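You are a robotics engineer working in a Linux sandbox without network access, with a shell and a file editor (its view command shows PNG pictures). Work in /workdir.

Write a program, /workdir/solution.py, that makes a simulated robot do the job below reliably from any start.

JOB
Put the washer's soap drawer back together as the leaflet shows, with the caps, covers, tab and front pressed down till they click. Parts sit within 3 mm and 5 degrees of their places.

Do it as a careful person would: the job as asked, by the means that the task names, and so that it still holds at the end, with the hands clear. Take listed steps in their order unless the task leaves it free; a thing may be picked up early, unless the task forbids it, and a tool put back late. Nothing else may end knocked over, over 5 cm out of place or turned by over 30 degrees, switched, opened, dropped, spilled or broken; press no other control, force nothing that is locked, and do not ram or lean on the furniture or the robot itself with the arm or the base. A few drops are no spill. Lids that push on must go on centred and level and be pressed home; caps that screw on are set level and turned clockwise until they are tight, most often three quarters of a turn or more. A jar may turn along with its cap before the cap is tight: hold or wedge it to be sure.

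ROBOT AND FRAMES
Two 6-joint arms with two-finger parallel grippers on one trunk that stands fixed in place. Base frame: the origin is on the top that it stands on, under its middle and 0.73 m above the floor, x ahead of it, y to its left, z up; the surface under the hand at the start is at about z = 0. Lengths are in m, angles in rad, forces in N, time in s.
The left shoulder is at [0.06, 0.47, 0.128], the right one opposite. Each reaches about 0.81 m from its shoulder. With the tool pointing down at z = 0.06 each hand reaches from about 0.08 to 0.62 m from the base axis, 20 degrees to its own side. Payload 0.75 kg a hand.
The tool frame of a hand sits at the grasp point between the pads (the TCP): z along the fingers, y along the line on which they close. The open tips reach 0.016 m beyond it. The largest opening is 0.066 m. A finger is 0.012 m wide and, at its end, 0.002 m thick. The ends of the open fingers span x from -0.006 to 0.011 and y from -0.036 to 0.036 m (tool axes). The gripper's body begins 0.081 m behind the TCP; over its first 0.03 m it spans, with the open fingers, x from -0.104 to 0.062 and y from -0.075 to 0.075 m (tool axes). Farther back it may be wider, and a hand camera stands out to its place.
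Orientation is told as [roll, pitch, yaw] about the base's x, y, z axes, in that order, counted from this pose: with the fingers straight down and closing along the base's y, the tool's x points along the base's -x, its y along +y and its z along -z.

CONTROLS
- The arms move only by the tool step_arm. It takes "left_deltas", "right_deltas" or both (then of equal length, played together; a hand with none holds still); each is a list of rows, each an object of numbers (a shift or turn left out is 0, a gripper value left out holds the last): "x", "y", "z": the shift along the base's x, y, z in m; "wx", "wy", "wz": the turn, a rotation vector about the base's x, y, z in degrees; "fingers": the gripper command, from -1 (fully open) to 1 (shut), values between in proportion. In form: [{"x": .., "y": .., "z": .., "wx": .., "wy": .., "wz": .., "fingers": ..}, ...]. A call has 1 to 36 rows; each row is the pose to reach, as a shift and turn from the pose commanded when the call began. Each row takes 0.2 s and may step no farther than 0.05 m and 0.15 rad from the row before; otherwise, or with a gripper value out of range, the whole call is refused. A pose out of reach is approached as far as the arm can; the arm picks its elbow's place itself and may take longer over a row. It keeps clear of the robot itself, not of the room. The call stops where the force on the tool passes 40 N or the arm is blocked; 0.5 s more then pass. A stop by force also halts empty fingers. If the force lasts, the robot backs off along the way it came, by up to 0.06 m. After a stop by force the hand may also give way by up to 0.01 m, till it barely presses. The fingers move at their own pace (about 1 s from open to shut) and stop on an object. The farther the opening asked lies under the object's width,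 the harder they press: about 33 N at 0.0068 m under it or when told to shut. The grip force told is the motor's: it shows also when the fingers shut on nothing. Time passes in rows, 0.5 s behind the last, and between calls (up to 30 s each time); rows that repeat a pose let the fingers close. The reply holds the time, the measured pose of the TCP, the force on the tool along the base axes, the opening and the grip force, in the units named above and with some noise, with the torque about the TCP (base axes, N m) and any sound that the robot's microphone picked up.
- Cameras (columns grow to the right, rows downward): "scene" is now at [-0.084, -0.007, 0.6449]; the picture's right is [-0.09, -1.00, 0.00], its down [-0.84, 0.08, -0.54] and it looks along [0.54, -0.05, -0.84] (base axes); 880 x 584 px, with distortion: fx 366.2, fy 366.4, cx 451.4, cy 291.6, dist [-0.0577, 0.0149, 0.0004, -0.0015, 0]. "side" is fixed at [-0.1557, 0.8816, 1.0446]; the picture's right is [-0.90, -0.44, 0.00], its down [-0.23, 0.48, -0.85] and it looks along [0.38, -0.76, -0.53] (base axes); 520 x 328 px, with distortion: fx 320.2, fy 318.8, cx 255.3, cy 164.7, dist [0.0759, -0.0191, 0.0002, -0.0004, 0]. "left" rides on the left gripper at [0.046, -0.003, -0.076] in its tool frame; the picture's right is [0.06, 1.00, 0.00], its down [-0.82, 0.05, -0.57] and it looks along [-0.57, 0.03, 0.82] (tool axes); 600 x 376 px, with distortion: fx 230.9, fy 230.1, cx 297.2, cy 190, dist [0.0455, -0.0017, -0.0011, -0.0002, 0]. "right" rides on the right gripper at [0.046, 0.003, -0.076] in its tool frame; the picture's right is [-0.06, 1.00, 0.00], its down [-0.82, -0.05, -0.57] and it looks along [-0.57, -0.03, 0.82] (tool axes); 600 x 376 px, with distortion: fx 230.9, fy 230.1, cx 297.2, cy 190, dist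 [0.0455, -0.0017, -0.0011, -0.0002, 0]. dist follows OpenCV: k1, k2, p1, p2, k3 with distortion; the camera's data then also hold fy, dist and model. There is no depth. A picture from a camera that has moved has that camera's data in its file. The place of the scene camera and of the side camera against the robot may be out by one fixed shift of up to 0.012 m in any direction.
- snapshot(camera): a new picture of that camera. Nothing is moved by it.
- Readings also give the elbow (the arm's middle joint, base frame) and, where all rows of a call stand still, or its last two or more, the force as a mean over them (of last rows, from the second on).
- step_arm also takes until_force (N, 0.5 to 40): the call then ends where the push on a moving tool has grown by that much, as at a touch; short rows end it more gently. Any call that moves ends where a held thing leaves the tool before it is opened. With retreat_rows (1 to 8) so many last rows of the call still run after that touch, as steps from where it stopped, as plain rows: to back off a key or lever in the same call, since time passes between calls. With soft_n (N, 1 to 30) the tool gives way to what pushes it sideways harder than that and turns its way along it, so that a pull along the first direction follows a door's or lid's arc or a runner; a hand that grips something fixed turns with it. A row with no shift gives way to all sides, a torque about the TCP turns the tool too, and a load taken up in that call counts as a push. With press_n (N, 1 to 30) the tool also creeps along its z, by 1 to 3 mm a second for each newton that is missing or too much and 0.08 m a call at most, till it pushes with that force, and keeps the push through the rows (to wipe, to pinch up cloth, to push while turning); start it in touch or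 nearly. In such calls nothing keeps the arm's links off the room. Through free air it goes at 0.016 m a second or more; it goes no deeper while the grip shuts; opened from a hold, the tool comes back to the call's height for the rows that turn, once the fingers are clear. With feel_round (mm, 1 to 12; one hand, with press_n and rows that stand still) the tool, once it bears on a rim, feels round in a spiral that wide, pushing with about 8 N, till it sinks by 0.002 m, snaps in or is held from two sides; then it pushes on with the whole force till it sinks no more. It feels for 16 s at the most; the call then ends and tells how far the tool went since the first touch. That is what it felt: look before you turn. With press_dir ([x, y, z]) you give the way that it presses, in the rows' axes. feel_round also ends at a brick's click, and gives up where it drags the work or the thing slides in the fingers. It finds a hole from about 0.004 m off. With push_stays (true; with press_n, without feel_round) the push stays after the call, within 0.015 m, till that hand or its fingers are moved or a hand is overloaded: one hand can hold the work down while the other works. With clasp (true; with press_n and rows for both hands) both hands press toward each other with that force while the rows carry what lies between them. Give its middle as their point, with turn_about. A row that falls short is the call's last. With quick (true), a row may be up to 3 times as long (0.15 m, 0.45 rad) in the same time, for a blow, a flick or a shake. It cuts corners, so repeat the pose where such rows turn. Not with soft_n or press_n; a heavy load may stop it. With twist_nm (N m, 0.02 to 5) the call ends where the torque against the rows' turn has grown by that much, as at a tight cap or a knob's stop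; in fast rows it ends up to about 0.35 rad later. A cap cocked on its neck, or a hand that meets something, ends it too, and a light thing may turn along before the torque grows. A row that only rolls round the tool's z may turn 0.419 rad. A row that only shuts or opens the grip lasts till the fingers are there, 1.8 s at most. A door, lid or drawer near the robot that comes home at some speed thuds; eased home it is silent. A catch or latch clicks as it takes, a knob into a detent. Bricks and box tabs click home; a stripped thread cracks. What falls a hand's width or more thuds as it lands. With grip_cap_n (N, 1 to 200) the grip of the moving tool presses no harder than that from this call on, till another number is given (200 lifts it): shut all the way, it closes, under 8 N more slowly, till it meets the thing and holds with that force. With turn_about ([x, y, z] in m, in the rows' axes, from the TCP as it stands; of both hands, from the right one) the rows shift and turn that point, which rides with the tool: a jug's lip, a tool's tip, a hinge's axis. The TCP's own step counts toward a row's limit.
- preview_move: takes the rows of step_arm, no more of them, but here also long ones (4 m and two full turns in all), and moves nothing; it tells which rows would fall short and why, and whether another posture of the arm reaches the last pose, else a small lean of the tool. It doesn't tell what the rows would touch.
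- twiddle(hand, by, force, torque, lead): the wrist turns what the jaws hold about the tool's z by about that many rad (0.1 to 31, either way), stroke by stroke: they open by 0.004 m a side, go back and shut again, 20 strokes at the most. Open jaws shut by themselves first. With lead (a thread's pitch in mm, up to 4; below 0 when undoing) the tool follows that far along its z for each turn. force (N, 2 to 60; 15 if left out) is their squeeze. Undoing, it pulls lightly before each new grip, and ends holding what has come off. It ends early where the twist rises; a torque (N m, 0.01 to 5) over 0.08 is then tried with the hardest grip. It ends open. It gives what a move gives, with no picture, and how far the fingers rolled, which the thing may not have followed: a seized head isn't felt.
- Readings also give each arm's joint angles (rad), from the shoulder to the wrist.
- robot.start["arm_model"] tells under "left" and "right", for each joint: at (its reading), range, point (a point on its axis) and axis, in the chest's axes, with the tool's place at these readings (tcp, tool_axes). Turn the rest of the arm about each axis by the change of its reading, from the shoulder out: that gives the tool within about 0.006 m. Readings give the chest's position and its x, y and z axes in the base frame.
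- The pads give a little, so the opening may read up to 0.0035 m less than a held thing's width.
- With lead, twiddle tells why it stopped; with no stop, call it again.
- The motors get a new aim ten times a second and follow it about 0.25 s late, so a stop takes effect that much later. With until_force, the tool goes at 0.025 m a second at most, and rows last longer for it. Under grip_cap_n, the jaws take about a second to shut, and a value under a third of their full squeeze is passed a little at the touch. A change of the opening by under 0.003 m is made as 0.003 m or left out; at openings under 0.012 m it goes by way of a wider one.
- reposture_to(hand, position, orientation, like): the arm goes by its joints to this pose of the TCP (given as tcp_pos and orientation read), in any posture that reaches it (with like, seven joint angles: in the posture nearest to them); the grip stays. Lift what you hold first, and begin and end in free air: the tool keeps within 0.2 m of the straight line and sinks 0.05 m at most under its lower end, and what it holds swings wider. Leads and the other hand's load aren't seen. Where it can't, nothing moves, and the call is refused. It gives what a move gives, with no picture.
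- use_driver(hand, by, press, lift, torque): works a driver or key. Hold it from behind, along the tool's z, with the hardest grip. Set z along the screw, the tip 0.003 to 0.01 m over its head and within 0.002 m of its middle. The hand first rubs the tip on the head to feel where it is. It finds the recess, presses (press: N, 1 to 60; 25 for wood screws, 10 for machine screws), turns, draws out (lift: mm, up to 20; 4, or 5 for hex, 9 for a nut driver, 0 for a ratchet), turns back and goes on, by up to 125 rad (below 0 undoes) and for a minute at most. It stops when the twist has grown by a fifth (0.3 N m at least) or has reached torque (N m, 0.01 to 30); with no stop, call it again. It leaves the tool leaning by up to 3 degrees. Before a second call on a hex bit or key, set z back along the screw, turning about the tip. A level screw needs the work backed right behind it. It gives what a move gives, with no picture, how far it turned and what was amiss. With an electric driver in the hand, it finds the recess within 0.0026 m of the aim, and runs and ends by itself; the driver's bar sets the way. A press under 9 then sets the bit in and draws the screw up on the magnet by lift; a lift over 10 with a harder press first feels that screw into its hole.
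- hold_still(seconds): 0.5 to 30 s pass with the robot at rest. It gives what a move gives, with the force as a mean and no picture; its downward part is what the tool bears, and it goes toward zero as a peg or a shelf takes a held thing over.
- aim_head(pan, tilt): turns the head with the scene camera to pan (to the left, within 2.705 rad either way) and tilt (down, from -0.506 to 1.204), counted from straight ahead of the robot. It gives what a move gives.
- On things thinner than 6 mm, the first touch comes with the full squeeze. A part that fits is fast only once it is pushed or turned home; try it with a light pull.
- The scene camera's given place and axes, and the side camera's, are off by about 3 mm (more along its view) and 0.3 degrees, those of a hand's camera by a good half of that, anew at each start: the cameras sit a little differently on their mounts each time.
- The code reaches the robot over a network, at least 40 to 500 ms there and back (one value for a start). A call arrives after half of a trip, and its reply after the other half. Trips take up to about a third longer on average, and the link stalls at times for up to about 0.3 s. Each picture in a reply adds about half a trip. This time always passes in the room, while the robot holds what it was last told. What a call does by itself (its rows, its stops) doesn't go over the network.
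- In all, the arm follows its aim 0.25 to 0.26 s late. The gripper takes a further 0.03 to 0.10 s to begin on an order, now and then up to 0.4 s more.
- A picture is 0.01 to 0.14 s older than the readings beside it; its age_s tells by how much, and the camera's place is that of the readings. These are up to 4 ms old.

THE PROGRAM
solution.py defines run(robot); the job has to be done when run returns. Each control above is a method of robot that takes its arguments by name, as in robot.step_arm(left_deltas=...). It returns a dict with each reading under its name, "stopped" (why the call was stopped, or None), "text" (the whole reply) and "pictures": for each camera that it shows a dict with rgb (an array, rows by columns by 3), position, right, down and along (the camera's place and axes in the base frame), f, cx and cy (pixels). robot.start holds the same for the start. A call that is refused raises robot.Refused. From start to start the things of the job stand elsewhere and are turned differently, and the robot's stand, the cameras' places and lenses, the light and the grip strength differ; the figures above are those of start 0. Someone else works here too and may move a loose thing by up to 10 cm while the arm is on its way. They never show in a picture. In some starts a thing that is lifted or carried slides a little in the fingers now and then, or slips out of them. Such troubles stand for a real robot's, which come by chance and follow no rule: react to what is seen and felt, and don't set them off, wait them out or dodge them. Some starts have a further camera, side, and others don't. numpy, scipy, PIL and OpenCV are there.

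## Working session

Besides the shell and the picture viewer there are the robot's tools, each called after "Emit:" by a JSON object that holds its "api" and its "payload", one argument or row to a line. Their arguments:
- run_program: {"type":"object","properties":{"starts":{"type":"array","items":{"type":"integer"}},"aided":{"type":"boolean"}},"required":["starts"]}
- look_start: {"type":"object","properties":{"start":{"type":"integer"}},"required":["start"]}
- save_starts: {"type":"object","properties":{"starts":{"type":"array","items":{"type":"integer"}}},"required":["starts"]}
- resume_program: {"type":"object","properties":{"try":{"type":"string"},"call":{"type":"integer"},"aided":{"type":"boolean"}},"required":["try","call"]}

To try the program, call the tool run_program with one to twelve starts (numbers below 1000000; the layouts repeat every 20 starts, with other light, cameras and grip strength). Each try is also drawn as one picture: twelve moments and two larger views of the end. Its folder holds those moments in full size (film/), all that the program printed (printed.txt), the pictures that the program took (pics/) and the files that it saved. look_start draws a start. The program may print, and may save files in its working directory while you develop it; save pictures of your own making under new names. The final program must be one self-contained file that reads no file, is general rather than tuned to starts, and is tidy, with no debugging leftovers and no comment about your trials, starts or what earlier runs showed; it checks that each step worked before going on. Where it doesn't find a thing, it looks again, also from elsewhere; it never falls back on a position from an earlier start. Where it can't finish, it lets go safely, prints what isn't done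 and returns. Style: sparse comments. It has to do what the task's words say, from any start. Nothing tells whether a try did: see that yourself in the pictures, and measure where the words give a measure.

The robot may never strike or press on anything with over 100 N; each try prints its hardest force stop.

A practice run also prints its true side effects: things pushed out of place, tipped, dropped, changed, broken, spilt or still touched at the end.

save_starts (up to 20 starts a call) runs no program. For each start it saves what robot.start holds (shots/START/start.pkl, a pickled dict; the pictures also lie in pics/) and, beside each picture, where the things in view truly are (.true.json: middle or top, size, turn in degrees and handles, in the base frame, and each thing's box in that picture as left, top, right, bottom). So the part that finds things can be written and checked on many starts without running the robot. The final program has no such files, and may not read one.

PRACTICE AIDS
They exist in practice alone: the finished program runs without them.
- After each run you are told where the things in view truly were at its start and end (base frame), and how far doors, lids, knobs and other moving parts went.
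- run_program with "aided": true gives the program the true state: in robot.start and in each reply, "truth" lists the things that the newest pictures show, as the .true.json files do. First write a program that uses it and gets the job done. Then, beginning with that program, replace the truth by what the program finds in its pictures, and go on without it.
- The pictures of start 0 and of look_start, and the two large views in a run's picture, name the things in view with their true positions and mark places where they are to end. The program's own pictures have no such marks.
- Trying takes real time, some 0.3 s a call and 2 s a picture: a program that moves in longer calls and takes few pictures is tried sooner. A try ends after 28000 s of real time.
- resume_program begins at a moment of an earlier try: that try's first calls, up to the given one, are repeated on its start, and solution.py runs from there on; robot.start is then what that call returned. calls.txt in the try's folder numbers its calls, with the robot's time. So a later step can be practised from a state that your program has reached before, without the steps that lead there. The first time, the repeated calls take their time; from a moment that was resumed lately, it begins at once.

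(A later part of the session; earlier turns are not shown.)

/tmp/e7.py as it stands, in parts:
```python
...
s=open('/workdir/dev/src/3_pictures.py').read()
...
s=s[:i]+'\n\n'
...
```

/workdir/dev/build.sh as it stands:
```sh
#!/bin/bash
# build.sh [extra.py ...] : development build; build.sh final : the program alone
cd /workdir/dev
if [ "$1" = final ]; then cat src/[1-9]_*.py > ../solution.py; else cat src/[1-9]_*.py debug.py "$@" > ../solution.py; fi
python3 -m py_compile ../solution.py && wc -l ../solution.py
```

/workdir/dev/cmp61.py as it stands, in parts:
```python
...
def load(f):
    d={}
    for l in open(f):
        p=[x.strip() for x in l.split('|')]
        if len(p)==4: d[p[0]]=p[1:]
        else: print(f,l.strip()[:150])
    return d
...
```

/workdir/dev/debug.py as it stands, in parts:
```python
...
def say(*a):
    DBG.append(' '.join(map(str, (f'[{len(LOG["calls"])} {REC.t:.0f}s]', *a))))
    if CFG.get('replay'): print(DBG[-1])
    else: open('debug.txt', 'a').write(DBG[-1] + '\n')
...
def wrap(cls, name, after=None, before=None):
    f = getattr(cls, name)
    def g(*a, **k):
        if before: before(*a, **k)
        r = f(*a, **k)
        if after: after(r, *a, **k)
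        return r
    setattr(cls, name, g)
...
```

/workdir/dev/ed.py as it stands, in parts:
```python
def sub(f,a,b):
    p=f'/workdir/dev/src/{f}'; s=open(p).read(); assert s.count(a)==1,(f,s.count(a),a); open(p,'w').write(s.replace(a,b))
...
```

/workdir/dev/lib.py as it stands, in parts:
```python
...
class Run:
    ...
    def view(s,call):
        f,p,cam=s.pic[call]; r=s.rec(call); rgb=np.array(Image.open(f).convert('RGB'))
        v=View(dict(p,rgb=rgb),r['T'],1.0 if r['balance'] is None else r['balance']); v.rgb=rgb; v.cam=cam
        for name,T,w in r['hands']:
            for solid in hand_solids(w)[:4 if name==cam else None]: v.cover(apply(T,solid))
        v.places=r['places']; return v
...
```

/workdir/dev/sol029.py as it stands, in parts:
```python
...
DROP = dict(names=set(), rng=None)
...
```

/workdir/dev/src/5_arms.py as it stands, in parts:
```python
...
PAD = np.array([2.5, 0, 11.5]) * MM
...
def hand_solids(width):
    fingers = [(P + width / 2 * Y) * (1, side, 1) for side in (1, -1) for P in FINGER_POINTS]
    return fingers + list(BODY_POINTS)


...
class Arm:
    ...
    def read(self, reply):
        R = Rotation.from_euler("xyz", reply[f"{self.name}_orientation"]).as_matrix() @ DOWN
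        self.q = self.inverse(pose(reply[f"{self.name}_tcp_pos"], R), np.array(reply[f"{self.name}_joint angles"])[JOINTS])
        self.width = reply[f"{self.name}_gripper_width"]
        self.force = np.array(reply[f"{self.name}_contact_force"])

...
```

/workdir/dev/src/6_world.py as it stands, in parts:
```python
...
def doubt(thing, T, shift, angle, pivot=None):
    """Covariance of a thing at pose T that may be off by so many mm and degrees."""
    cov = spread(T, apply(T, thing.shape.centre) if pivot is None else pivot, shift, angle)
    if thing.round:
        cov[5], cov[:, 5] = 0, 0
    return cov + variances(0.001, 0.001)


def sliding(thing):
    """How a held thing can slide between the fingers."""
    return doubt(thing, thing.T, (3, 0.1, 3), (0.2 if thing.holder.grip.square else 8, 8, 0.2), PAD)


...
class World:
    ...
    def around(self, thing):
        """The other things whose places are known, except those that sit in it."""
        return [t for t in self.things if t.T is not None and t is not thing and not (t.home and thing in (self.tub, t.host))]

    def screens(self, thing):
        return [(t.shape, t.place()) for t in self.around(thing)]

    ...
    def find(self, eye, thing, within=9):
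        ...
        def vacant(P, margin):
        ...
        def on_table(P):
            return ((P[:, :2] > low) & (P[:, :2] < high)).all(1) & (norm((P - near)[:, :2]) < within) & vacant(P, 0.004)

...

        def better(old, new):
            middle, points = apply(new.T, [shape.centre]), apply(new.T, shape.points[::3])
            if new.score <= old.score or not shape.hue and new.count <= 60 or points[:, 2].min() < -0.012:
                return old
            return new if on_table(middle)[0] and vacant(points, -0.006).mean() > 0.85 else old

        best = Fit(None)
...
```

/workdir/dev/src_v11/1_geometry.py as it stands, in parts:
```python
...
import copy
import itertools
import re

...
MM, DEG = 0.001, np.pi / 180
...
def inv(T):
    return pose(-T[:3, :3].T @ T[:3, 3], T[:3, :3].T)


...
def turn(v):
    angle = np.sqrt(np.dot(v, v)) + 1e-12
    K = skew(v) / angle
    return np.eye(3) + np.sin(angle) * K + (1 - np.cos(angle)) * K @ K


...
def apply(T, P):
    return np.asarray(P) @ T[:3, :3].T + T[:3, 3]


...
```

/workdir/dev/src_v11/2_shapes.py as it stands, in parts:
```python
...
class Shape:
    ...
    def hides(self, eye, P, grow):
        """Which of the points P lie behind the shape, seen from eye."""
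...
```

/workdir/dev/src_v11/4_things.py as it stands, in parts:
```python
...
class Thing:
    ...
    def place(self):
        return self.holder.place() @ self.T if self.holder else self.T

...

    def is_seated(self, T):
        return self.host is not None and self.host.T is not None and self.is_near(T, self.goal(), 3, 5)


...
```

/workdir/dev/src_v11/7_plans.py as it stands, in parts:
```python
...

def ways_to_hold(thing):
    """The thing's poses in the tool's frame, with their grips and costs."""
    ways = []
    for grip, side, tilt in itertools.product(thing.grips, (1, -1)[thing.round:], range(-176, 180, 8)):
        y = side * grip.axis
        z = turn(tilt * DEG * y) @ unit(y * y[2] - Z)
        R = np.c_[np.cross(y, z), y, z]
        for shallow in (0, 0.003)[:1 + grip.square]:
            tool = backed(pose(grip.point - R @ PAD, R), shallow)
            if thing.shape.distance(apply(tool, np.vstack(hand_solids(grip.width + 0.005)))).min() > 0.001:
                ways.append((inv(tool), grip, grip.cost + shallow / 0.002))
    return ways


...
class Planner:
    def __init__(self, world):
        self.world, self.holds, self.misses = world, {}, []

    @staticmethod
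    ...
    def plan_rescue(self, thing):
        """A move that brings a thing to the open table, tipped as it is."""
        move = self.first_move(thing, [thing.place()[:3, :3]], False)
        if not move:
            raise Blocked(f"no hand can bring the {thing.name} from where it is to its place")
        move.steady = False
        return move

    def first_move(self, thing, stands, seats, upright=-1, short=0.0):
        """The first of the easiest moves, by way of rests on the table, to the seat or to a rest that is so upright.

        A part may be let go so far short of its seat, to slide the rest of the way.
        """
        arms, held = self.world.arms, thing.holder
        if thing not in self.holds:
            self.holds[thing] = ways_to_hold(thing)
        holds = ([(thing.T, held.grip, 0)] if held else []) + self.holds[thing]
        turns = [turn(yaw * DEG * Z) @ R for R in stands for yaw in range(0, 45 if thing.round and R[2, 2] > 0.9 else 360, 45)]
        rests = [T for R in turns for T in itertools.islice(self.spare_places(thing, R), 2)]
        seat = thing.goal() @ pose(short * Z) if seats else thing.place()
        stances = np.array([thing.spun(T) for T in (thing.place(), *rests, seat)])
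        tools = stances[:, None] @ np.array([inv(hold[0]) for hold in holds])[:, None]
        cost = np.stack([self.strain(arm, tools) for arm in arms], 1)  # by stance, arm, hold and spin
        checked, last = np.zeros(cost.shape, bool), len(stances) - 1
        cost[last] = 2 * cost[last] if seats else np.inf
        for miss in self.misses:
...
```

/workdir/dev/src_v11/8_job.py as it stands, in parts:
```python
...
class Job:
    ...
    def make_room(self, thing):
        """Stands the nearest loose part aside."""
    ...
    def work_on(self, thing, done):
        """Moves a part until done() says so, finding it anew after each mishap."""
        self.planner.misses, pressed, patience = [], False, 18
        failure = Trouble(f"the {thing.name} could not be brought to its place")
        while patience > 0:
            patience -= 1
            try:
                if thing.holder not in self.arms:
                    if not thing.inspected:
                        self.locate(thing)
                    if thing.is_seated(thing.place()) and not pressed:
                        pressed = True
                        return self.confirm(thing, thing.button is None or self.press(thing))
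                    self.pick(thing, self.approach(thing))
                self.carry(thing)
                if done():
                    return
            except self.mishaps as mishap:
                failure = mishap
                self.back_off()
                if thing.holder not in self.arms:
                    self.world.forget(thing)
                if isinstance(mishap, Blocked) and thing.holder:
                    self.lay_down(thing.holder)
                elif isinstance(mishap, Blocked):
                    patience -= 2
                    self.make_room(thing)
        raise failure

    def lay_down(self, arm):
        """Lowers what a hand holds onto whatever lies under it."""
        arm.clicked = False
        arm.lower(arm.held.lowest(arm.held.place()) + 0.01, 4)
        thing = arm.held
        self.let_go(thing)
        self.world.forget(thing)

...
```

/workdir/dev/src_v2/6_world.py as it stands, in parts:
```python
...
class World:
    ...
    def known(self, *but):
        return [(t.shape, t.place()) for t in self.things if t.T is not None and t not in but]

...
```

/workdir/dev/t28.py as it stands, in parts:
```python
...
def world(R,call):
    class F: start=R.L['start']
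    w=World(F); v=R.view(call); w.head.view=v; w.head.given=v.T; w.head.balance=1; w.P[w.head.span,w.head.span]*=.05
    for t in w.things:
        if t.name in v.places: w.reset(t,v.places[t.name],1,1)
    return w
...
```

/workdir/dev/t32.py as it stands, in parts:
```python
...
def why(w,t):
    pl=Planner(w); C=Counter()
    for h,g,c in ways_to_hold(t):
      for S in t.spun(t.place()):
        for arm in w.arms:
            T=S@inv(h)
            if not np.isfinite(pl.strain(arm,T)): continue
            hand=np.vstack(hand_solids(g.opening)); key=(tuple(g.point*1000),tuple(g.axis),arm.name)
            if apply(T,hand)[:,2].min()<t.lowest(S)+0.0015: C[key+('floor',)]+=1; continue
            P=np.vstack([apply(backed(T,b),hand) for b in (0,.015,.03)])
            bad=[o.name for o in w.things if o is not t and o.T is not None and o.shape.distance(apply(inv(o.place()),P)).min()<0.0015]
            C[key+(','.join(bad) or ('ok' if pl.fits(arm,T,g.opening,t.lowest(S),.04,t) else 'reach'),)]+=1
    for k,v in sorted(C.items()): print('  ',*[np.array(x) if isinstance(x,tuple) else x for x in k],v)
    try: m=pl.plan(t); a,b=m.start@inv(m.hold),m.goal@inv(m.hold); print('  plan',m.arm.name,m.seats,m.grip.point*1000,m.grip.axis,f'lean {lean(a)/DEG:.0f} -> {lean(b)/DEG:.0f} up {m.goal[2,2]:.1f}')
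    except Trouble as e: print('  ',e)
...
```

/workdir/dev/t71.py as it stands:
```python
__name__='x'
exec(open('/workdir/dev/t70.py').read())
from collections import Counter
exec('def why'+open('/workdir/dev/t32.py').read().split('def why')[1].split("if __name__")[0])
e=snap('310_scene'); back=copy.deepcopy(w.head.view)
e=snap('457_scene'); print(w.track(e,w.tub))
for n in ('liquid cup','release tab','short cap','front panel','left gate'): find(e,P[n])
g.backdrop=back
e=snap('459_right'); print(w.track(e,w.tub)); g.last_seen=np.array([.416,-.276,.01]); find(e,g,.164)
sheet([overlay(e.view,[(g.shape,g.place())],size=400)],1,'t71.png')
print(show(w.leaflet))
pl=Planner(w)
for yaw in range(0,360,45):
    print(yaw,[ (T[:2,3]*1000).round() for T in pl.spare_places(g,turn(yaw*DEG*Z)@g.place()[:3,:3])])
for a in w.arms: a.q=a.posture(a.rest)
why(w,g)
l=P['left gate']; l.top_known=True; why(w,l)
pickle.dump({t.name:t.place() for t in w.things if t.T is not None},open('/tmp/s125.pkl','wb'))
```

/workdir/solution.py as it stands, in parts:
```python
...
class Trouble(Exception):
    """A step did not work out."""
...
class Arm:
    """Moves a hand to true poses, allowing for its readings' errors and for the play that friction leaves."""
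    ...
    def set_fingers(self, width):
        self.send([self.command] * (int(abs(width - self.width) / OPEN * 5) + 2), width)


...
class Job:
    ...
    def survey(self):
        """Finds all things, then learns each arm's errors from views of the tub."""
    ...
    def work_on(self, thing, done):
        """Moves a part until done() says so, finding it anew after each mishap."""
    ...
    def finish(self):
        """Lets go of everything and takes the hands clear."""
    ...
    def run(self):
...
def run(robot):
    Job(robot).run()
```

```bash
cd /workdir; cat > /tmp/e.py <<'E'
exec(open('/workdir/dev/ed.py').read())
sub('4_things.py','''    def is_seated(self, T):
''','''    def trade_with(self, twin):
        """Takes over what is known of a loose thing that looks alike, and hands it its own."""
        for fact in ("T", "former", "span", "backdrop", "last_seen", "last_held", "inspected", "top_known"):
            vars(self)[fact], vars(twin)[fact] = vars(twin)[fact], vars(self)[fact]

    def is_seated(self, T):
''')
sub('6_world.py','''    return doubt(thing, thing.T, (3, 0.1, 3), (0.2 if thing.holder.grip.square else 8, 8, 0.2), PAD)
''','''    grip = thing.holder.grip
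    square = grip.square and abs(thing.T[1, :3] @ grip.axis) > 0.98
    return doubt(thing, thing.T, (3, 0.1, 3), (0.2 if square else 8, 8, 0.2), PAD)
''')
sub('6_world.py','''    def screens(self, thing):
''','''    def twin(self, thing):
        """The other thing that looks like this one, if its place is known."""
        return next((t for t in self.around(thing) if t.shape.hue and t.shape.hue == thing.shape.hue), None)

    def screens(self, thing):
''')
sub('6_world.py','''        def better(old, new):
''','''        def mirrors_twin(P):
            if not (twin := self.twin(thing)):
                return False
            lens, P = (apply(inv(twin.place()), Q) for Q in (eye.view.T[:3, 3], P))
            return twin.shape.hides(lens, 2 * P - lens, 0.002).mean() > 0.8

        def better(old, new):
''')
sub('6_world.py','''            return new if on_table(middle)[0] and vacant(points, -0.006).mean() > 0.85 else old
''','''            free = on_table(middle)[0] and vacant(points, -0.006).mean() > 0.85
            return new if free and not mirrors_twin(points) else old
''')
sub('7_plans.py','''def ways_to_hold(thing):
    """The thing's poses in the tool's frame, with their grips and costs."""
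    ways = []
    for grip, side, tilt in itertools.product(thing.grips, (1, -1)[thing.round:], range(-176, 180, 8)):
''','''@functools.cache
def ways_to_hold(thing, skews):
    """The thing's poses in the tool's frame, with their grips and costs; the fingers close askew by so many degrees."""
    ways = []
    for grip, side, tilt, skew in itertools.product(thing.grips, (1, -1)[thing.round:], range(-176, 180, 8), skews):
        if skew and not grip.square:
            continue
''')
sub('7_plans.py','''        R = np.c_[np.cross(y, z), y, z]
''','''        R = np.c_[np.cross(y, z), y, z] @ turn(skew * DEG * X)
        fingers = np.vstack(hand_solids(grip.width + (0.009 if skew else 0.005)))
''')
sub('7_plans.py','''apply(tool, np.vstack(hand_solids(grip.width + 0.005)))).min()''','''apply(tool, fingers)).min()''')
sub('7_plans.py','''        self.world, self.holds, self.misses = world, {}, []
''','''        self.world, self.misses = world, []
''')
sub('7_plans.py','''        move = self.first_move(thing, [thing.place()[:3, :3]], False)
''','''        tipped_so = [thing.place()[:3, :3]]
        move = self.first_move(thing, tipped_so, False) or self.first_move(thing, tipped_so, False, skews=(-15, 15))
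''')
sub('7_plans.py','''upright=-1, short=0.0):''','''upright=-1, short=0.0, skews=(0,)):''')
sub('7_plans.py','''        if thing not in self.holds:
            self.holds[thing] = ways_to_hold(thing)
        holds = ([(thing.T, held.grip, 0)] if held else []) + self.holds[thing]
''','''        holds = ([(thing.T, held.grip, 0)] if held else []) + ways_to_hold(thing, skews)
''')
sub('8_job.py','''        self.planner.misses, pressed, patience = [], False, 18
''','''        self.planner.misses, pressed, traded, patience = [], False, thing.in_the_way, 18
''')
sub('8_job.py','''                if isinstance(mishap, Blocked) and thing.holder:
                    self.lay_down(thing.holder)
                elif isinstance(mishap, Blocked):
                    patience -= 2
                    self.make_room(thing)
''','''                if not isinstance(mishap, Blocked):
                    continue
                twin = self.world.twin(thing)
                if thing.holder:
                    self.lay_down(thing.holder)
                elif twin and not twin.home and not traded:
                    traded = True
                    thing.trade_with(twin)
                else:
                    patience -= 2
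                    self.make_room(thing)
''')
sub('1_geometry.py','import itertools\n','import functools\nimport itertools\n')
E
python3 /tmp/e.py; head -22 dev/src/1_geometry.py; python3 --version; sed -i 's/ways_to_hold(t):/ways_to_hold(t,(0,))+ways_to_hold(t,(-15,15)):/' dev/t32.py
(python3 dev/t70.py > /tmp/a.txt 2>&1 &  python3 dev/t71.py > /tmp/b.txt 2>&1; wait); tail -n +11 /tmp/a.txt; tail -n +22 /tmp/b.txt
```

```text
"""Puts a washer's soap drawer together in the order of its leaflet.

Every part is found and tracked by fitting its edges in the pictures. One filter joins these fits and learns
how far the arms' readings are out. While one hand sets a part in, the other hand's camera watches from the side.
"""
import copy
import functools
import itertools
import re

import cv2
import numpy as np
from scipy.linalg import block_diag
from scipy.spatial.transform import Rotation

MM, DEG = 0.001, np.pi / 180
X, Y, Z = np.eye(3)


class Trouble(Exception):
    """A step did not work out."""

Python 3.13.15
  find scene True front panel at [ 128.44 -231.88   44.44] up [ 0.01 -0.    1.    0.  ] low 3.3 216/0.92/34/1.0 40/0.82/4/1.0 15/1.00/3/1.0 62/0.71/3/1.0 cpu 4
  find scene True right gate at [166.79  58.47   9.75] up [-1.   -0.    0.07  0.01] low 4.8 90/0.93/11/0.1 89/0.92/11/0.1 88/0.92/10/0.1 88/0.91/8/0.1 cpu 1
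  find scene True left gate at [ 407.99 -277.18   20.23] up [-0.96 -0.2  -0.21  0.03] low 5.2 86/0.80/4/0.3 95/0.79/4/0.3 95/0.71/3/0.4 68/0.76/2/-0.2 cpu 1
394_left tub True [324.87 -66.76  28.98]
  find left True right gate at [169.2   59.89   2.94] up [-1.   -0.    0.07  0.  ] low -2.0 119/0.94/21/0.1 118/0.94/20/0.1 118/0.94/18/0.1 117/0.93/18/0.1 cpu 2
403_left tub True [324.87 -66.65  28.97]
  find left True right gate at [168.59  60.41   3.11] up [-1.    0.    0.06  0.  ] low -1.9 117/0.94/21/0.1 118/0.93/18/0.1 118/0.94/18/0.1 118/0.93/18/0.1 cpu 3
409_left tub True [324.9  -66.53  28.96]
  find left True right gate at [168.6   60.65   3.05] up [-1.    0.    0.07  0.  ] low -2.0 117/0.94/20/0.1 118/0.94/19/0.1 117/0.94/18/0.1 116/0.94/17/0.1 cpu 2
415_left tub True [324.93 -66.42  28.94]
  find left True right gate at [168.33  61.05   3.27] up [-1.    0.    0.06  0.  ] low -1.8 119/0.94/22/0.1 118/0.94/20/0.1 119/0.94/19/0.1 118/0.93/18/0.1 cpu 2
422_left tub True [324.97 -66.36  28.94]
  find left True right gate at [168.31  61.49   3.27] up [-1.    0.    0.06  0.  ] low -1.8 117/0.94/21/0.1 116/0.94/19/0.1 117/0.94/19/0.1 116/0.95/18/0.1 cpu 2
429_left tub True [324.96 -66.32  28.93]
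  find left True right gate at [167.94  61.35   3.69] up [-1.    0.    0.06  0.  ] low -1.4 115/0.94/21/0.1 117/0.93/19/0.1 117/0.94/19/0.1 118/0.94/19/0.1 cpu 2
435_left tub True [324.94 -66.3   28.93]
  find left True right gate at [168.03  61.24   3.33] up [-1.    0.    0.06  0.  ] low -1.8 119/0.94/21/0.1 116/0.93/18/0.1 116/0.93/17/0.1 118/0.94/17/0.1 cpu 2
439_left tub True [324.94 -66.28  28.92]
  find left True right gate at [168.07  61.47   3.41] up [-1.    0.    0.06  0.  ] low -1.7 117/0.94/21/0.1 114/0.94/19/0.1 116/0.94/18/0.1 115/0.94/18/0.1 cpu 2
443_left tub True [324.96 -66.26  28.92]
  find left True right gate at [167.9   61.24   3.6 ] up [-1.    0.    0.06  0.  ] low -1.5 115/0.93/19/0.1 115/0.93/18/0.1 114/0.93/17/0.1 114/0.94/17/0.1 cpu 2
270 [array([160., 219.])]
315 [array([138., 235.])]
   [  0. -20.  28.] [1. 0. 0.] right floor 13
   [  0. -20.  28.] [1. 0. 0.] right liquid cup 11
   [ 0.  0. 10.] [1. 0. 0.] right floor 4
   [ 0.  0. 42.] [0. 1. 0.] right floor 264
   [ 0.  0. 42.] [0. 1. 0.] right leaflet 12
   [ 0.  0. 42.] [0. 1. 0.] right liquid cup 2
   [ 0.  0. 42.] [0. 1. 0.] right ok 60
   [ 0.  0. 42.] [0. 1. 0.] right tub 2
   [ 0.  0. 42.] [0. 1. 0.] right tub,liquid cup 6
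   [ 0.  0. 42.] [0. 1. 0.] right tub,softener cover 2
   [ 0.  0. 61.] [1. 0. 0.] right floor 62
   [ 0.  0. 63.] [0. 1. 0.] right floor 166
   [ 0.  0. 63.] [0. 1. 0.] right leaflet 26
   [ 0.  0. 63.] [0. 1. 0.] right ok 46
   [ 0. 20. 28.] [1. 0. 0.] right floor 13
   [ 0. 20. 28.] [1. 0. 0.] right liquid cup 11
  plan right False [ 0.  0. 63.] [0. 1. 0.] lean 24 -> 24 up -0.1
   [ 0.  0. 42.] [0. 1. 0.] left floor 164
   [ 0.  0. 42.] [0. 1. 0.] left ok 12
   [ 0.  0. 42.] [0. 1. 0.] left tub,bleach cover 4
   [ 0.  0. 42.] [0. 1. 0.] right floor 144
   [ 0.  0. 42.] [0. 1. 0.] right ok 10
   [ 0.  0. 42.] [0. 1. 0.] right reach 2
   [ 0.  0. 42.] [0. 1. 0.] right tub 4
   [ 0.  0. 42.] [0. 1. 0.] right tub,bleach cover 4
   [ 0.  0. 63.] [0. 1. 0.] left bleach cover 2
   [ 0.  0. 63.] [0. 1. 0.] left floor 78
   [ 0.  0. 63.] [0. 1. 0.] left ok 20
   [ 0.  0. 63.] [0. 1. 0.] left reach 2
   [ 0.  0. 63.] [0. 1. 0.] left tub,softener cover,bleach cover,front panel 2
   [ 0.  0. 63.] [0. 1. 0.] right bleach cover 2
   [ 0.  0. 63.] [0. 1. 0.] right floor 126
   [ 0.  0. 63.] [0. 1. 0.] right ok 28
   [ 0.  0. 63.] [0. 1. 0.] right tub 4
   [ 0.  0. 63.] [0. 1. 0.] right tub,bleach cover 4
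   [ 0.  0. 63.] [0. 1. 0.] right tub,softener cover,bleach cover,front panel 6
  plan left False [ 0.  0. 63.] [0. 1. 0.] lean 2 -> 2 up 0.1
```

```bash
cd /workdir
python3 - <<'E'
import pickle
S=pickle.load(open('/workdir/shots/125/start.pkl','rb'))
open('/workdir/dev/x39.py','w').write('''# dev: open the fingers in the middle of a carry
FLY = dict(left=0, row=None)
_follow = Arm.follow
class Meddler:
    def __init__(s, robot): s.robot = robot
    def __getattr__(s, n): return getattr(s.robot, n)
    def step_arm(s, **kw):
        if FLY['row'] is not None:
            for rows in kw.values():
                for r in rows[FLY['row']:]: r['fingers'] = -0.3
            FLY['row'] = None
        return s.robot.step_arm(**kw)
def follow(arm, poses, width=None):
    t = arm.held
    if t and FLY['left'] and any(n in t.name for n in FLY['names']) and len(poses) > 8 and arm.width < 0.03:
        FLY['left'] -= 1; FLY['row'] = int(FLY['rng'].integers(1, min(10, len(poses) - 3)))
        say('NOTE DROP', t.name, 'row', FLY['row'], 'of', len(poses))
        _follow(arm, poses, width)
        arm.set_fingers(0); arm.slipped = True
        raise Trouble('dropped')
    _follow(arm, poses, width)
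Arm.follow = follow
wrap(Thing, 'trade_with', lambda r, a, b: say('NOTE TRADE', a.name, b.name))
def main(job):
    if job.robot.start['left_tcp_pos'] == %r: return job.run()
    for arm in job.arms: arm.robot = Meddler(arm.robot)
    FLY['rng'] = np.random.default_rng(int(abs(job.arms[0].q.sum()) * 1e7) %% 2 ** 31)
    FLY['names'] = ['gate']
    job.survey()
    for thing in job.world.parts[4:6]:
        FLY['left'] = 2 if thing is job.world.parts[4] else 1
        try: job.work_on(thing, lambda: thing.home)
        except job.mishaps as m:
            say('GAVE UP', thing.name, m); print('GAVE UP', thing.name, m); job.finish()
    job.finish()
''' % (S['left_tcp_pos'],))
print(type(S['left_tcp_pos']),S['left_tcp_pos'])
E
dev/build.sh x39.py
```

```text
<class 'list'> [0.3359, 0.1075, 0.2217]
2009 ../solution.py
```

Emit:
{"api": "run_program", "payload": {
  "starts": [125,3001,3002,3004,3005,3008,3010,3013,3016,3017],
  "aided": true
}}

```text
start 125: the program ran to its end; ended at 1325 s after 633 calls; force stops 0; side effects: none; picture: runs/038_start125/film.png
truly, at the start (base frame, m): soap drawer tub middle [0.325, -0.065, 0.029], turned -90.0 degrees; flow gate middle [0.345, -0.369, 0.044], turned -83.0 degrees; flow gate middle [0.298, -0.374, 0.044], turned -83.0 degrees; liquid soap cup middle [0.263, -0.263, 0.045], turned -83.0 degrees; long siphon cap middle [0.242, 0.246, 0.029], turned -92.0 degrees; bleach cover middle [0.354, 0.231, 0.021], turned -92.0 degrees; long siphon cap middle [0.24, 0.186, 0.029], turned -92.0 degrees; softener cover middle [0.352, 0.135, 0.021], turned -92.0 degrees; short siphon cap middle [0.238, 0.126, 0.026], turned -92.0 degrees; release tab middle [0.24, -0.381, 0.024], turned -83.0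 degrees; drawer front panel middle [0.426, -0.328, 0.049], turned -84.0 degrees; small drying mat middle [0.318, 0.184, 0.004], turned -92.0 degrees; ribbed drying mat middle [0.315, -0.317, 0.012], turned -83.0 degrees; soap drawer leaflet middle [0.571, -0.095, 0.133], turned -87.0 degrees
truly, at the end (base frame, m): soap drawer tub middle [0.326, -0.068, 0.029], turned -90.0 degrees; flow gate middle [0.408, -0.129, 0.04], turned -90.0 degrees; flow gate middle [0.384, -0.007, 0.04], turned -89.0 degrees; liquid soap cup middle [0.274, -0.008, 0.041], turned -90.0 degrees; long siphon cap middle [0.297, -0.068, 0.027], turned -132.0 degrees; bleach cover middle [0.274, -0.068, 0.064], turned -90.0 degrees; long siphon cap middle [0.327, -0.128, 0.027], turned -150.0 degrees; softener cover middle [0.289, -0.128, 0.064], turned -90.0 degrees; short siphon cap middle [0.262, -0.008, 0.028], turned -83.0 degrees; release tab middle [0.394, -0.068, 0.055], turned -90.0 degrees; drawer front panel middle [0.206, -0.068, 0.043], turned -90.0 degrees; ribbed drying mat middle [0.297, -0.322, 0.012], turned -85.0 degrees; small drying mat middle [0.318, 0.184, 0.004], turned -91.0 degrees
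The soap drawer is together.

start 3001: the program ran to its end; ended at 387 s after 176 calls; force stops 0; side effects: none; picture: runs/038_start3001/film.png
truly, at the start (base frame, m): soap drawer tub middle [0.375, -0.065, 0.029], turned -90.0 degrees; flow gate middle [0.395, -0.368, 0.044], turned -81.0 degrees; flow gate middle [0.348, -0.375, 0.044], turned -81.0 degrees; liquid soap cup middle [0.31, -0.265, 0.045], turned -81.0 degrees; long siphon cap middle [0.292, 0.245, 0.029], turned -90.0 degrees; bleach cover middle [0.405, 0.233, 0.021], turned -90.0 degrees; long siphon cap middle [0.292, 0.185, 0.029], turned -90.0 degrees; softener cover middle [0.405, 0.137, 0.021], turned -90.0 degrees; short siphon cap middle [0.292, 0.125, 0.026], turned -90.0 degrees; release tab middle [0.291, -0.384, 0.024], turned -81.0 degrees; drawer front panel middle [0.447, -0.305, 0.049], turned -81.0 degrees; small drying mat middle [0.37, 0.185, 0.004], turned -90.0 degrees; ribbed drying mat middle [0.364, -0.317, 0.012], turned -81.0 degrees; soap drawer leaflet middle [0.618, -0.099, 0.133], turned -93.0 degrees
truly, at the end (base frame, m): soap drawer tub middle [0.378, -0.064, 0.029], turned -90.0 degrees; flow gate middle [0.459, -0.124, 0.04], turned 90.0 degrees; flow gate middle [0.436, -0.003, 0.04], turned 90.0 degrees; liquid soap cup middle [0.304, -0.264, 0.045], turned -83.0 degrees; long siphon cap middle [0.292, 0.245, 0.029], turned -90.0 degrees; bleach cover middle [0.405, 0.233, 0.021], turned -90.0 degrees; long siphon cap middle [0.292, 0.185, 0.029], turned -90.0 degrees; softener cover middle [0.405, 0.137, 0.021], turned -90.0 degrees; short siphon cap middle [0.292, 0.125, 0.026], turned -90.0 degrees; release tab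 middle [0.281, -0.383, 0.024], turned -83.0 degrees; drawer front panel middle [0.439, -0.308, 0.049], turned -83.0 degrees; ribbed drying mat middle [0.356, -0.318, 0.012], turned -83.0 degrees; small drying mat middle [0.37, 0.185, 0.004], turned -90.0 degrees

start 3002: the program ran to its end; ended at 689 s after 294 calls; force stops 0; side effects: none; picture: runs/038_start3002/film.png
truly, at the start (base frame, m): soap drawer tub middle [0.375, -0.065, 0.029], turned -90.0 degrees; flow gate middle [0.393, -0.38, 0.044], turned -90.0 degrees; flow gate middle [0.346, -0.38, 0.044], turned -90.0 degrees; liquid soap cup middle [0.325, -0.265, 0.045], turned -90.0 degrees; long siphon cap middle [0.292, 0.245, 0.029], turned -90.0 degrees; bleach cover middle [0.405, 0.233, 0.021], turned -90.0 degrees; long siphon cap middle [0.292, 0.185, 0.029], turned -90.0 degrees; softener cover middle [0.405, 0.137, 0.021], turned -90.0 degrees; short siphon cap middle [0.292, 0.125, 0.026], turned -90.0 degrees; release tab middle [0.288, -0.38, 0.024], turned -90.0 degrees; drawer front panel middle [0.454, -0.325, 0.049], turned -90.0 degrees; small drying mat middle [0.37, 0.185, 0.004], turned -90.0 degrees; ribbed drying mat middle [0.37, -0.325, 0.012], turned -90.0 degrees; soap drawer leaflet middle [0.619, -0.005, 0.133], turned -94.0 degrees
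truly, at the end (base frame, m): soap drawer tub middle [0.375, -0.058, 0.029], turned -88.0 degrees; flow gate middle [0.458, -0.116, 0.04], turned 92.0 degrees; flow gate middle [0.432, 0.004, 0.04], turned -88.0 degrees; liquid soap cup middle [0.316, -0.267, 0.045], turned -92.0 degrees; long siphon cap middle [0.292, 0.245, 0.029], turned -90.0 degrees; bleach cover middle [0.405, 0.233, 0.021], turned -90.0 degrees; long siphon cap middle [0.292, 0.185, 0.029], turned -90.0 degrees; softener cover middle [0.405, 0.137, 0.021], turned -90.0 degrees; short siphon cap middle [0.292, 0.125, 0.026], turned -90.0 degrees; release tab middle [0.275, -0.381, 0.024], turned -92.0 degrees; drawer front panel middle [0.131, -0.236, 0.041], turned -91.0 degrees; ribbed drying mat middle [0.358, -0.328, 0.012], turned -92.0 degrees; small drying mat middle [0.37, 0.185, 0.004], turned -90.0 degrees

start 3004: the program ran to its end; ended at 361 s after 156 calls; force stops 0; side effects: none; picture: runs/038_start3004/film.png
truly, at the start (base frame, m): soap drawer tub middle [0.375, -0.065, 0.029], turned -90.0 degrees; flow gate middle [0.393, -0.38, 0.044], turned -90.0 degrees; flow gate middle [0.346, -0.38, 0.044], turned -90.0 degrees; liquid soap cup middle [0.325, -0.265, 0.045], turned -90.0 degrees; long siphon cap middle [0.301, 0.234, 0.018], turned -16.0 degrees; bleach cover middle [0.405, 0.233, 0.021], turned -90.0 degrees; long siphon cap middle [0.292, 0.185, 0.029], turned -90.0 degrees; softener cover middle [0.405, 0.137, 0.021], turned -90.0 degrees; short siphon cap middle [0.292, 0.125, 0.026], turned -90.0 degrees; release tab middle [0.288, -0.38, 0.024], turned -90.0 degrees; drawer front panel middle [0.454, -0.325, 0.049],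 turned -90.0 degrees; small drying mat middle [0.37, 0.185, 0.004], turned -90.0 degrees; ribbed drying mat middle [0.37, -0.325, 0.012], turned -90.0 degrees; soap drawer leaflet middle [0.627, -0.089, 0.133], turned -87.0 degrees
truly, at the end (base frame, m): soap drawer tub middle [0.378, -0.066, 0.029], turned -90.0 degrees; flow gate middle [0.437, -0.007, 0.04], turned -90.0 degrees; flow gate middle [0.459, -0.128, 0.04], turned 90.0 degrees; liquid soap cup middle [0.319, -0.265, 0.045], turned -92.0 degrees; long siphon cap middle [0.301, 0.234, 0.018], turned -16.0 degrees; bleach cover middle [0.405, 0.233, 0.021], turned -90.0 degrees; long siphon cap middle [0.292, 0.185, 0.029], turned -90.0 degrees; softener cover middle [0.405, 0.137, 0.021], turned -90.0 degrees; short siphon cap middle [0.292, 0.125, 0.026], turned -90.0 degrees; release tab middle [0.278, -0.379, 0.024], turned -92.0 degrees; drawer front panel middle [0.445, -0.328, 0.049], turned -92.0 degrees; ribbed drying mat middle [0.362, -0.326, 0.012], turned -92.0 degrees; small drying mat middle [0.37, 0.185, 0.004], turned -90.0 degrees; rod board middle [0.375, 0.35, -0.154], turned -90.0 degrees

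start 3005: the program ran to its end; ended at 1134 s after 526 calls; force stops 0; side effects: none; picture: runs/038_start3005/film.png
truly, at the start (base frame, m): soap drawer tub middle [0.325, -0.065, 0.029], turned -90.0 degrees; flow gate middle [0.345, -0.369, 0.044], turned -83.0 degrees; flow gate middle [0.298, -0.374, 0.044], turned -83.0 degrees; liquid soap cup middle [0.264, -0.262, 0.045], turned -83.0 degrees; long siphon cap middle [0.242, 0.246, 0.029], turned -91.0 degrees; bleach cover middle [0.354, 0.231, 0.021], turned -91.0 degrees; long siphon cap middle [0.24, 0.186, 0.029], turned -91.0 degrees; softener cover middle [0.352, 0.135, 0.021], turned -91.0 degrees; short siphon cap middle [0.238, 0.126, 0.026], turned -91.0 degrees; release tab middle [0.24, -0.381, 0.024], turned -83.0 degrees; drawer front panel middle [0.426, -0.328, 0.049], turned -84.0 degrees; small drying mat middle [0.318, 0.184, 0.004], turned -91.0 degrees; ribbed drying mat middle [0.315, -0.317, 0.012], turned -83.0 degrees; soap drawer leaflet middle [0.571, -0.095, 0.133], turned -87.0 degrees
truly, at the end (base frame, m): soap drawer tub middle [0.326, -0.065, 0.029], turned -90.0 degrees; flow gate middle [0.172, -0.011, 0.036], turned 60.0 degrees; flow gate middle [0.384, -0.004, 0.04], turned -90.0 degrees; liquid soap cup middle [0.257, -0.264, 0.045], turned -85.0 degrees; long siphon cap middle [0.242, 0.246, 0.029], turned -91.0 degrees; bleach cover middle [0.354, 0.231, 0.021], turned -91.0 degrees; long siphon cap middle [0.24, 0.186, 0.029], turned -91.0 degrees; softener cover middle [0.352, 0.135, 0.021], turned -91.0 degrees; short siphon cap middle [0.238, 0.126, 0.026], turned -91.0 degrees; release tab middle [0.231, -0.381, 0.024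], turned -85.0 degrees; drawer front panel middle [0.417, -0.333, 0.049], turned -85.0 degrees; ribbed drying mat middle [0.307, -0.319, 0.012], turned -85.0 degrees; small drying mat middle [0.318, 0.184, 0.004], turned -91.0 degrees
GAVE UP right gate the right gate is gone

start 3008: the program ran to its end; ended at 492 s after 177 calls; force stops 0; side effects: none; picture: runs/038_start3008/film.png
truly, at the start (base frame, m): soap drawer tub middle [0.375, -0.065, 0.029], turned -90.0 degrees; flow gate middle [0.393, -0.38, 0.044], turned -90.0 degrees; flow gate middle [0.346, -0.38, 0.044], turned -90.0 degrees; liquid soap cup middle [0.325, -0.265, 0.045], turned -90.0 degrees; long siphon cap middle [0.292, 0.245, 0.029], turned -90.0 degrees; bleach cover middle [0.405, 0.233, 0.021], turned -90.0 degrees; long siphon cap middle [0.292, 0.185, 0.029], turned -90.0 degrees; softener cover middle [0.405, 0.137, 0.021], turned -90.0 degrees; short siphon cap middle [0.292, 0.125, 0.026], turned -90.0 degrees; release tab middle [0.288, -0.38, 0.024], turned -90.0 degrees; drawer front panel middle [0.519, -0.277, 0.036], turned 105.0 degrees; small drying mat middle [0.37, 0.185, 0.004], turned -90.0 degrees; ribbed drying mat middle [0.37, -0.325, 0.012], turned -90.0 degrees; soap drawer leaflet middle [0.636, -0.065, 0.133], turned -90.0 degrees
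truly, at the end (base frame, m): soap drawer tub middle [0.376, -0.065, 0.029], turned -90.0 degrees; flow gate middle [0.434, -0.004, 0.04], turned 90.0 degrees; flow gate middle [0.457, -0.125, 0.04], turned -90.0 degrees; liquid soap cup middle [0.314, -0.266, 0.045], turned -91.0 degrees; long siphon cap middle [0.292, 0.245, 0.029], turned -90.0 degrees; bleach cover middle [0.405, 0.233, 0.021], turned -90.0 degrees; long siphon cap middle [0.292, 0.185, 0.029], turned -90.0 degrees; softener cover middle [0.405, 0.137, 0.021], turned -90.0 degrees; short siphon cap middle [0.292, 0.125, 0.026], turned -90.0 degrees; release tab middle [0.275, -0.38, 0.024], turned -91.0 degrees; drawer front panel middle [0.511, -0.285, 0.028], turned 97.0 degrees; ribbed drying mat middle [0.358, -0.327, 0.012], turned -91.0 degrees; small drying mat middle [0.37, 0.185, 0.004], turned -90.0 degrees

start 3010: the program ran to its end; ended at 665 s after 238 calls; force stops 0; side effects: none; picture: runs/038_start3010/film.png
truly, at the start (base frame, m): soap drawer tub middle [0.375, -0.065, 0.029], turned -90.0 degrees; flow gate middle [0.396, -0.382, 0.044], turned -89.0 degrees; flow gate middle [0.349, -0.383, 0.044], turned -89.0 degrees; liquid soap cup middle [0.322, -0.269, 0.045], turned -89.0 degrees; long siphon cap middle [0.292, 0.245, 0.029], turned -90.0 degrees; bleach cover middle [0.405, 0.233, 0.021], turned -90.0 degrees; long siphon cap middle [0.292, 0.185, 0.029], turned -90.0 degrees; softener cover middle [0.405, 0.137, 0.021], turned -90.0 degrees; short siphon cap middle [0.292, 0.125, 0.026], turned -90.0 degrees; release tab middle [0.287, -0.384, 0.024], turned -89.0 degrees; drawer front panel middle [0.452, -0.289, 0.049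], turned -89.0 degrees; small drying mat middle [0.37, 0.185, 0.004], turned -90.0 degrees; ribbed drying mat middle [0.368, -0.328, 0.012], turned -89.0 degrees; soap drawer leaflet middle [0.609, -0.047, 0.133], turned -89.0 degrees
truly, at the end (base frame, m): soap drawer tub middle [0.376, -0.066, 0.029], turned -90.0 degrees; flow gate middle [0.457, -0.126, 0.04], turned -90.0 degrees; flow gate middle [0.434, -0.005, 0.04], turned -90.0 degrees; liquid soap cup middle [0.314, -0.268, 0.045], turned -90.0 degrees; long siphon cap middle [0.292, 0.245, 0.029], turned -90.0 degrees; bleach cover middle [0.405, 0.233, 0.021], turned -90.0 degrees; long siphon cap middle [0.292, 0.185, 0.029], turned -90.0 degrees; softener cover middle [0.405, 0.137, 0.021], turned -90.0 degrees; short siphon cap middle [0.292, 0.125, 0.026], turned -90.0 degrees; release tab middle [0.287, -0.384, 0.024], turned -88.0 degrees; drawer front panel middle [0.128, -0.233, 0.041], turned -90.0 degrees; ribbed drying mat middle [0.367, -0.327, 0.012], turned -88.0 degrees; small drying mat middle [0.37, 0.185, 0.004], turned -90.0 degrees

start 3013: the program ran to its end; ended at 841 s after 337 calls; force stops 0; side effects: none; picture: runs/038_start3013/film.png
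truly, at the start (base frame, m): soap drawer tub middle [0.375, -0.065, 0.029], turned -90.0 degrees; flow gate middle [0.393, -0.38, 0.044], turned -90.0 degrees; flow gate middle [0.346, -0.38, 0.044], turned -90.0 degrees; liquid soap cup middle [0.325, -0.265, 0.045], turned -90.0 degrees; long siphon cap middle [0.285, 0.265, 0.018], turned -153.0 degrees; bleach cover middle [0.405, 0.233, 0.021], turned -90.0 degrees; long siphon cap middle [0.292, 0.185, 0.029], turned -90.0 degrees; softener cover middle [0.405, 0.137, 0.021], turned -90.0 degrees; short siphon cap middle [0.292, 0.125, 0.026], turned -90.0 degrees; release tab middle [0.288, -0.38, 0.024], turned -90.0 degrees; drawer front panel middle [0.454, -0.325, 0.049], turned -90.0 degrees; small drying mat middle [0.37, 0.185, 0.004], turned -90.0 degrees; ribbed drying mat middle [0.37, -0.325, 0.012], turned -90.0 degrees; soap drawer leaflet middle [0.62, -0.025, 0.133], turned -93.0 degrees
truly, at the end (base frame, m): soap drawer tub middle [0.365, -0.07, 0.029], turned -90.0 degrees; flow gate middle [0.166, -0.1, 0.005], turned -91.0 degrees; flow gate middle [0.446, -0.131, 0.04], turned -90.0 degrees; liquid soap cup middle [0.131, -0.235, 0.037], turned 0.0 degrees; long siphon cap middle [0.285, 0.265, 0.018], turned -153.0 degrees; bleach cover middle [0.405, 0.233, 0.021], turned -90.0 degrees; long siphon cap middle [0.292, 0.185, 0.029], turned -90.0 degrees; softener cover middle [0.405, 0.137, 0.021], turned -90.0 degrees; short siphon cap middle [0.292, 0.125, 0.026], turned -90.0 degrees; release tab middle [0.271, -0.379, 0.024], turned -91.0 degrees; drawer front panel middle [0.152, 0.127, 0.041], turned -91.0 degrees; ribbed drying mat middle [0.353, -0.326, 0.012], turned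 -91.0 degrees; small drying mat middle [0.37, 0.185, 0.004], turned -90.0 degrees
GAVE UP left gate the right hand was stopped on its way

start 3016: the program ran to its end; ended at 641 s after 250 calls; force stops 0; side effects: none; picture: runs/038_start3016/film.png
truly, at the start (base frame, m): soap drawer tub middle [0.375, -0.065, 0.029], turned -90.0 degrees; flow gate middle [0.393, -0.38, 0.044], turned -90.0 degrees; flow gate middle [0.346, -0.38, 0.044], turned -90.0 degrees; liquid soap cup middle [0.325, -0.265, 0.045], turned -90.0 degrees; long siphon cap middle [0.292, 0.245, 0.029], turned -90.0 degrees; bleach cover middle [0.405, 0.233, 0.021], turned -90.0 degrees; long siphon cap middle [0.292, 0.185, 0.029], turned -90.0 degrees; softener cover middle [0.405, 0.137, 0.021], turned -90.0 degrees; short siphon cap middle [0.292, 0.125, 0.026], turned -90.0 degrees; release tab middle [0.288, -0.38, 0.024], turned -90.0 degrees; drawer front panel middle [0.454, -0.325, 0.049], turned -90.0 degrees; small drying mat middle [0.37, 0.185, 0.004], turned -90.0 degrees; ribbed drying mat middle [0.37, -0.325, 0.012], turned -90.0 degrees; soap drawer leaflet middle [0.631, -0.095, 0.133], turned -90.0 degrees
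truly, at the end (base frame, m): soap drawer tub middle [0.375, -0.064, 0.029], turned -90.0 degrees; flow gate middle [0.371, -0.304, 0.035], turned 138.0 degrees; flow gate middle [0.457, -0.124, 0.04], turned 90.0 degrees; liquid soap cup middle [0.321, -0.265, 0.045], turned -91.0 degrees; long siphon cap middle [0.292, 0.245, 0.029], turned -90.0 degrees; bleach cover middle [0.405, 0.233, 0.021], turned -90.0 degrees; long siphon cap middle [0.292, 0.185, 0.029], turned -90.0 degrees; softener cover middle [0.405, 0.137, 0.021], turned -90.0 degrees; short siphon cap middle [0.292, 0.125, 0.026], turned -90.0 degrees; release tab middle [0.282, -0.38, 0.024], turned -91.0 degrees; drawer front panel middle [0.449, -0.327, 0.049], turned -91.0 degrees; ribbed drying mat middle [0.365, -0.326, 0.012], turned -91.0 degrees; small drying mat middle [0.37, 0.185, 0.004], turned -90.0 degrees
GAVE UP left gate the left gate is not where it was seen

start 3017: the program ran to its end; ended at 745 s after 318 calls; force stops 0; side effects: none; picture: runs/038_start3017/film.png
truly, at the start (base frame, m): soap drawer tub middle [0.375, -0.065, 0.029], turned -90.0 degrees; flow gate middle [0.393, -0.38, 0.044], turned -90.0 degrees; flow gate middle [0.346, -0.38, 0.044], turned -90.0 degrees; liquid soap cup middle [0.325, -0.265, 0.045], turned -90.0 degrees; long siphon cap middle [0.292, 0.245, 0.029], turned -90.0 degrees; bleach cover middle [0.405, 0.233, 0.021], turned -90.0 degrees; long siphon cap middle [0.292, 0.185, 0.029], turned -90.0 degrees; softener cover middle [0.405, 0.137, 0.021], turned -90.0 degrees; short siphon cap middle [0.292, 0.125, 0.026], turned -90.0 degrees; release tab middle [0.288, -0.38, 0.024], turned -90.0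 degrees; drawer front panel middle [0.454, -0.325, 0.049], turned -90.0 degrees; small drying mat middle [0.37, 0.185, 0.004], turned -90.0 degrees; ribbed drying mat middle [0.37, -0.325, 0.012], turned -90.0 degrees; soap drawer leaflet middle [0.618, 0.023, 0.133], turned -89.0 degrees
truly, at the end (base frame, m): soap drawer tub middle [0.373, -0.056, 0.029], turned -87.0 degrees; flow gate middle [0.428, 0.007, 0.04], turned -87.0 degrees; flow gate middle [0.457, -0.113, 0.04], turned 93.0 degrees; liquid soap cup middle [0.356, -0.315, 0.045], turned -94.0 degrees; long siphon cap middle [0.292, 0.245, 0.029], turned -90.0 degrees; bleach cover middle [0.405, 0.233, 0.021], turned -90.0 degrees; long siphon cap middle [0.292, 0.185, 0.029], turned -90.0 degrees; softener cover middle [0.405, 0.137, 0.021], turned -90.0 degrees; short siphon cap middle [0.292, 0.125, 0.026], turned -90.0 degrees; release tab middle [0.274, -0.381, 0.024], turned -92.0 degrees; drawer front panel middle [0.132, -0.232, 0.041], turned -90.0 degrees; ribbed drying mat middle [0.357, -0.329, 0.012], turned -92.0 degrees; small drying mat middle [0.37, 0.185, 0.004], turned -90.0 degrees
```

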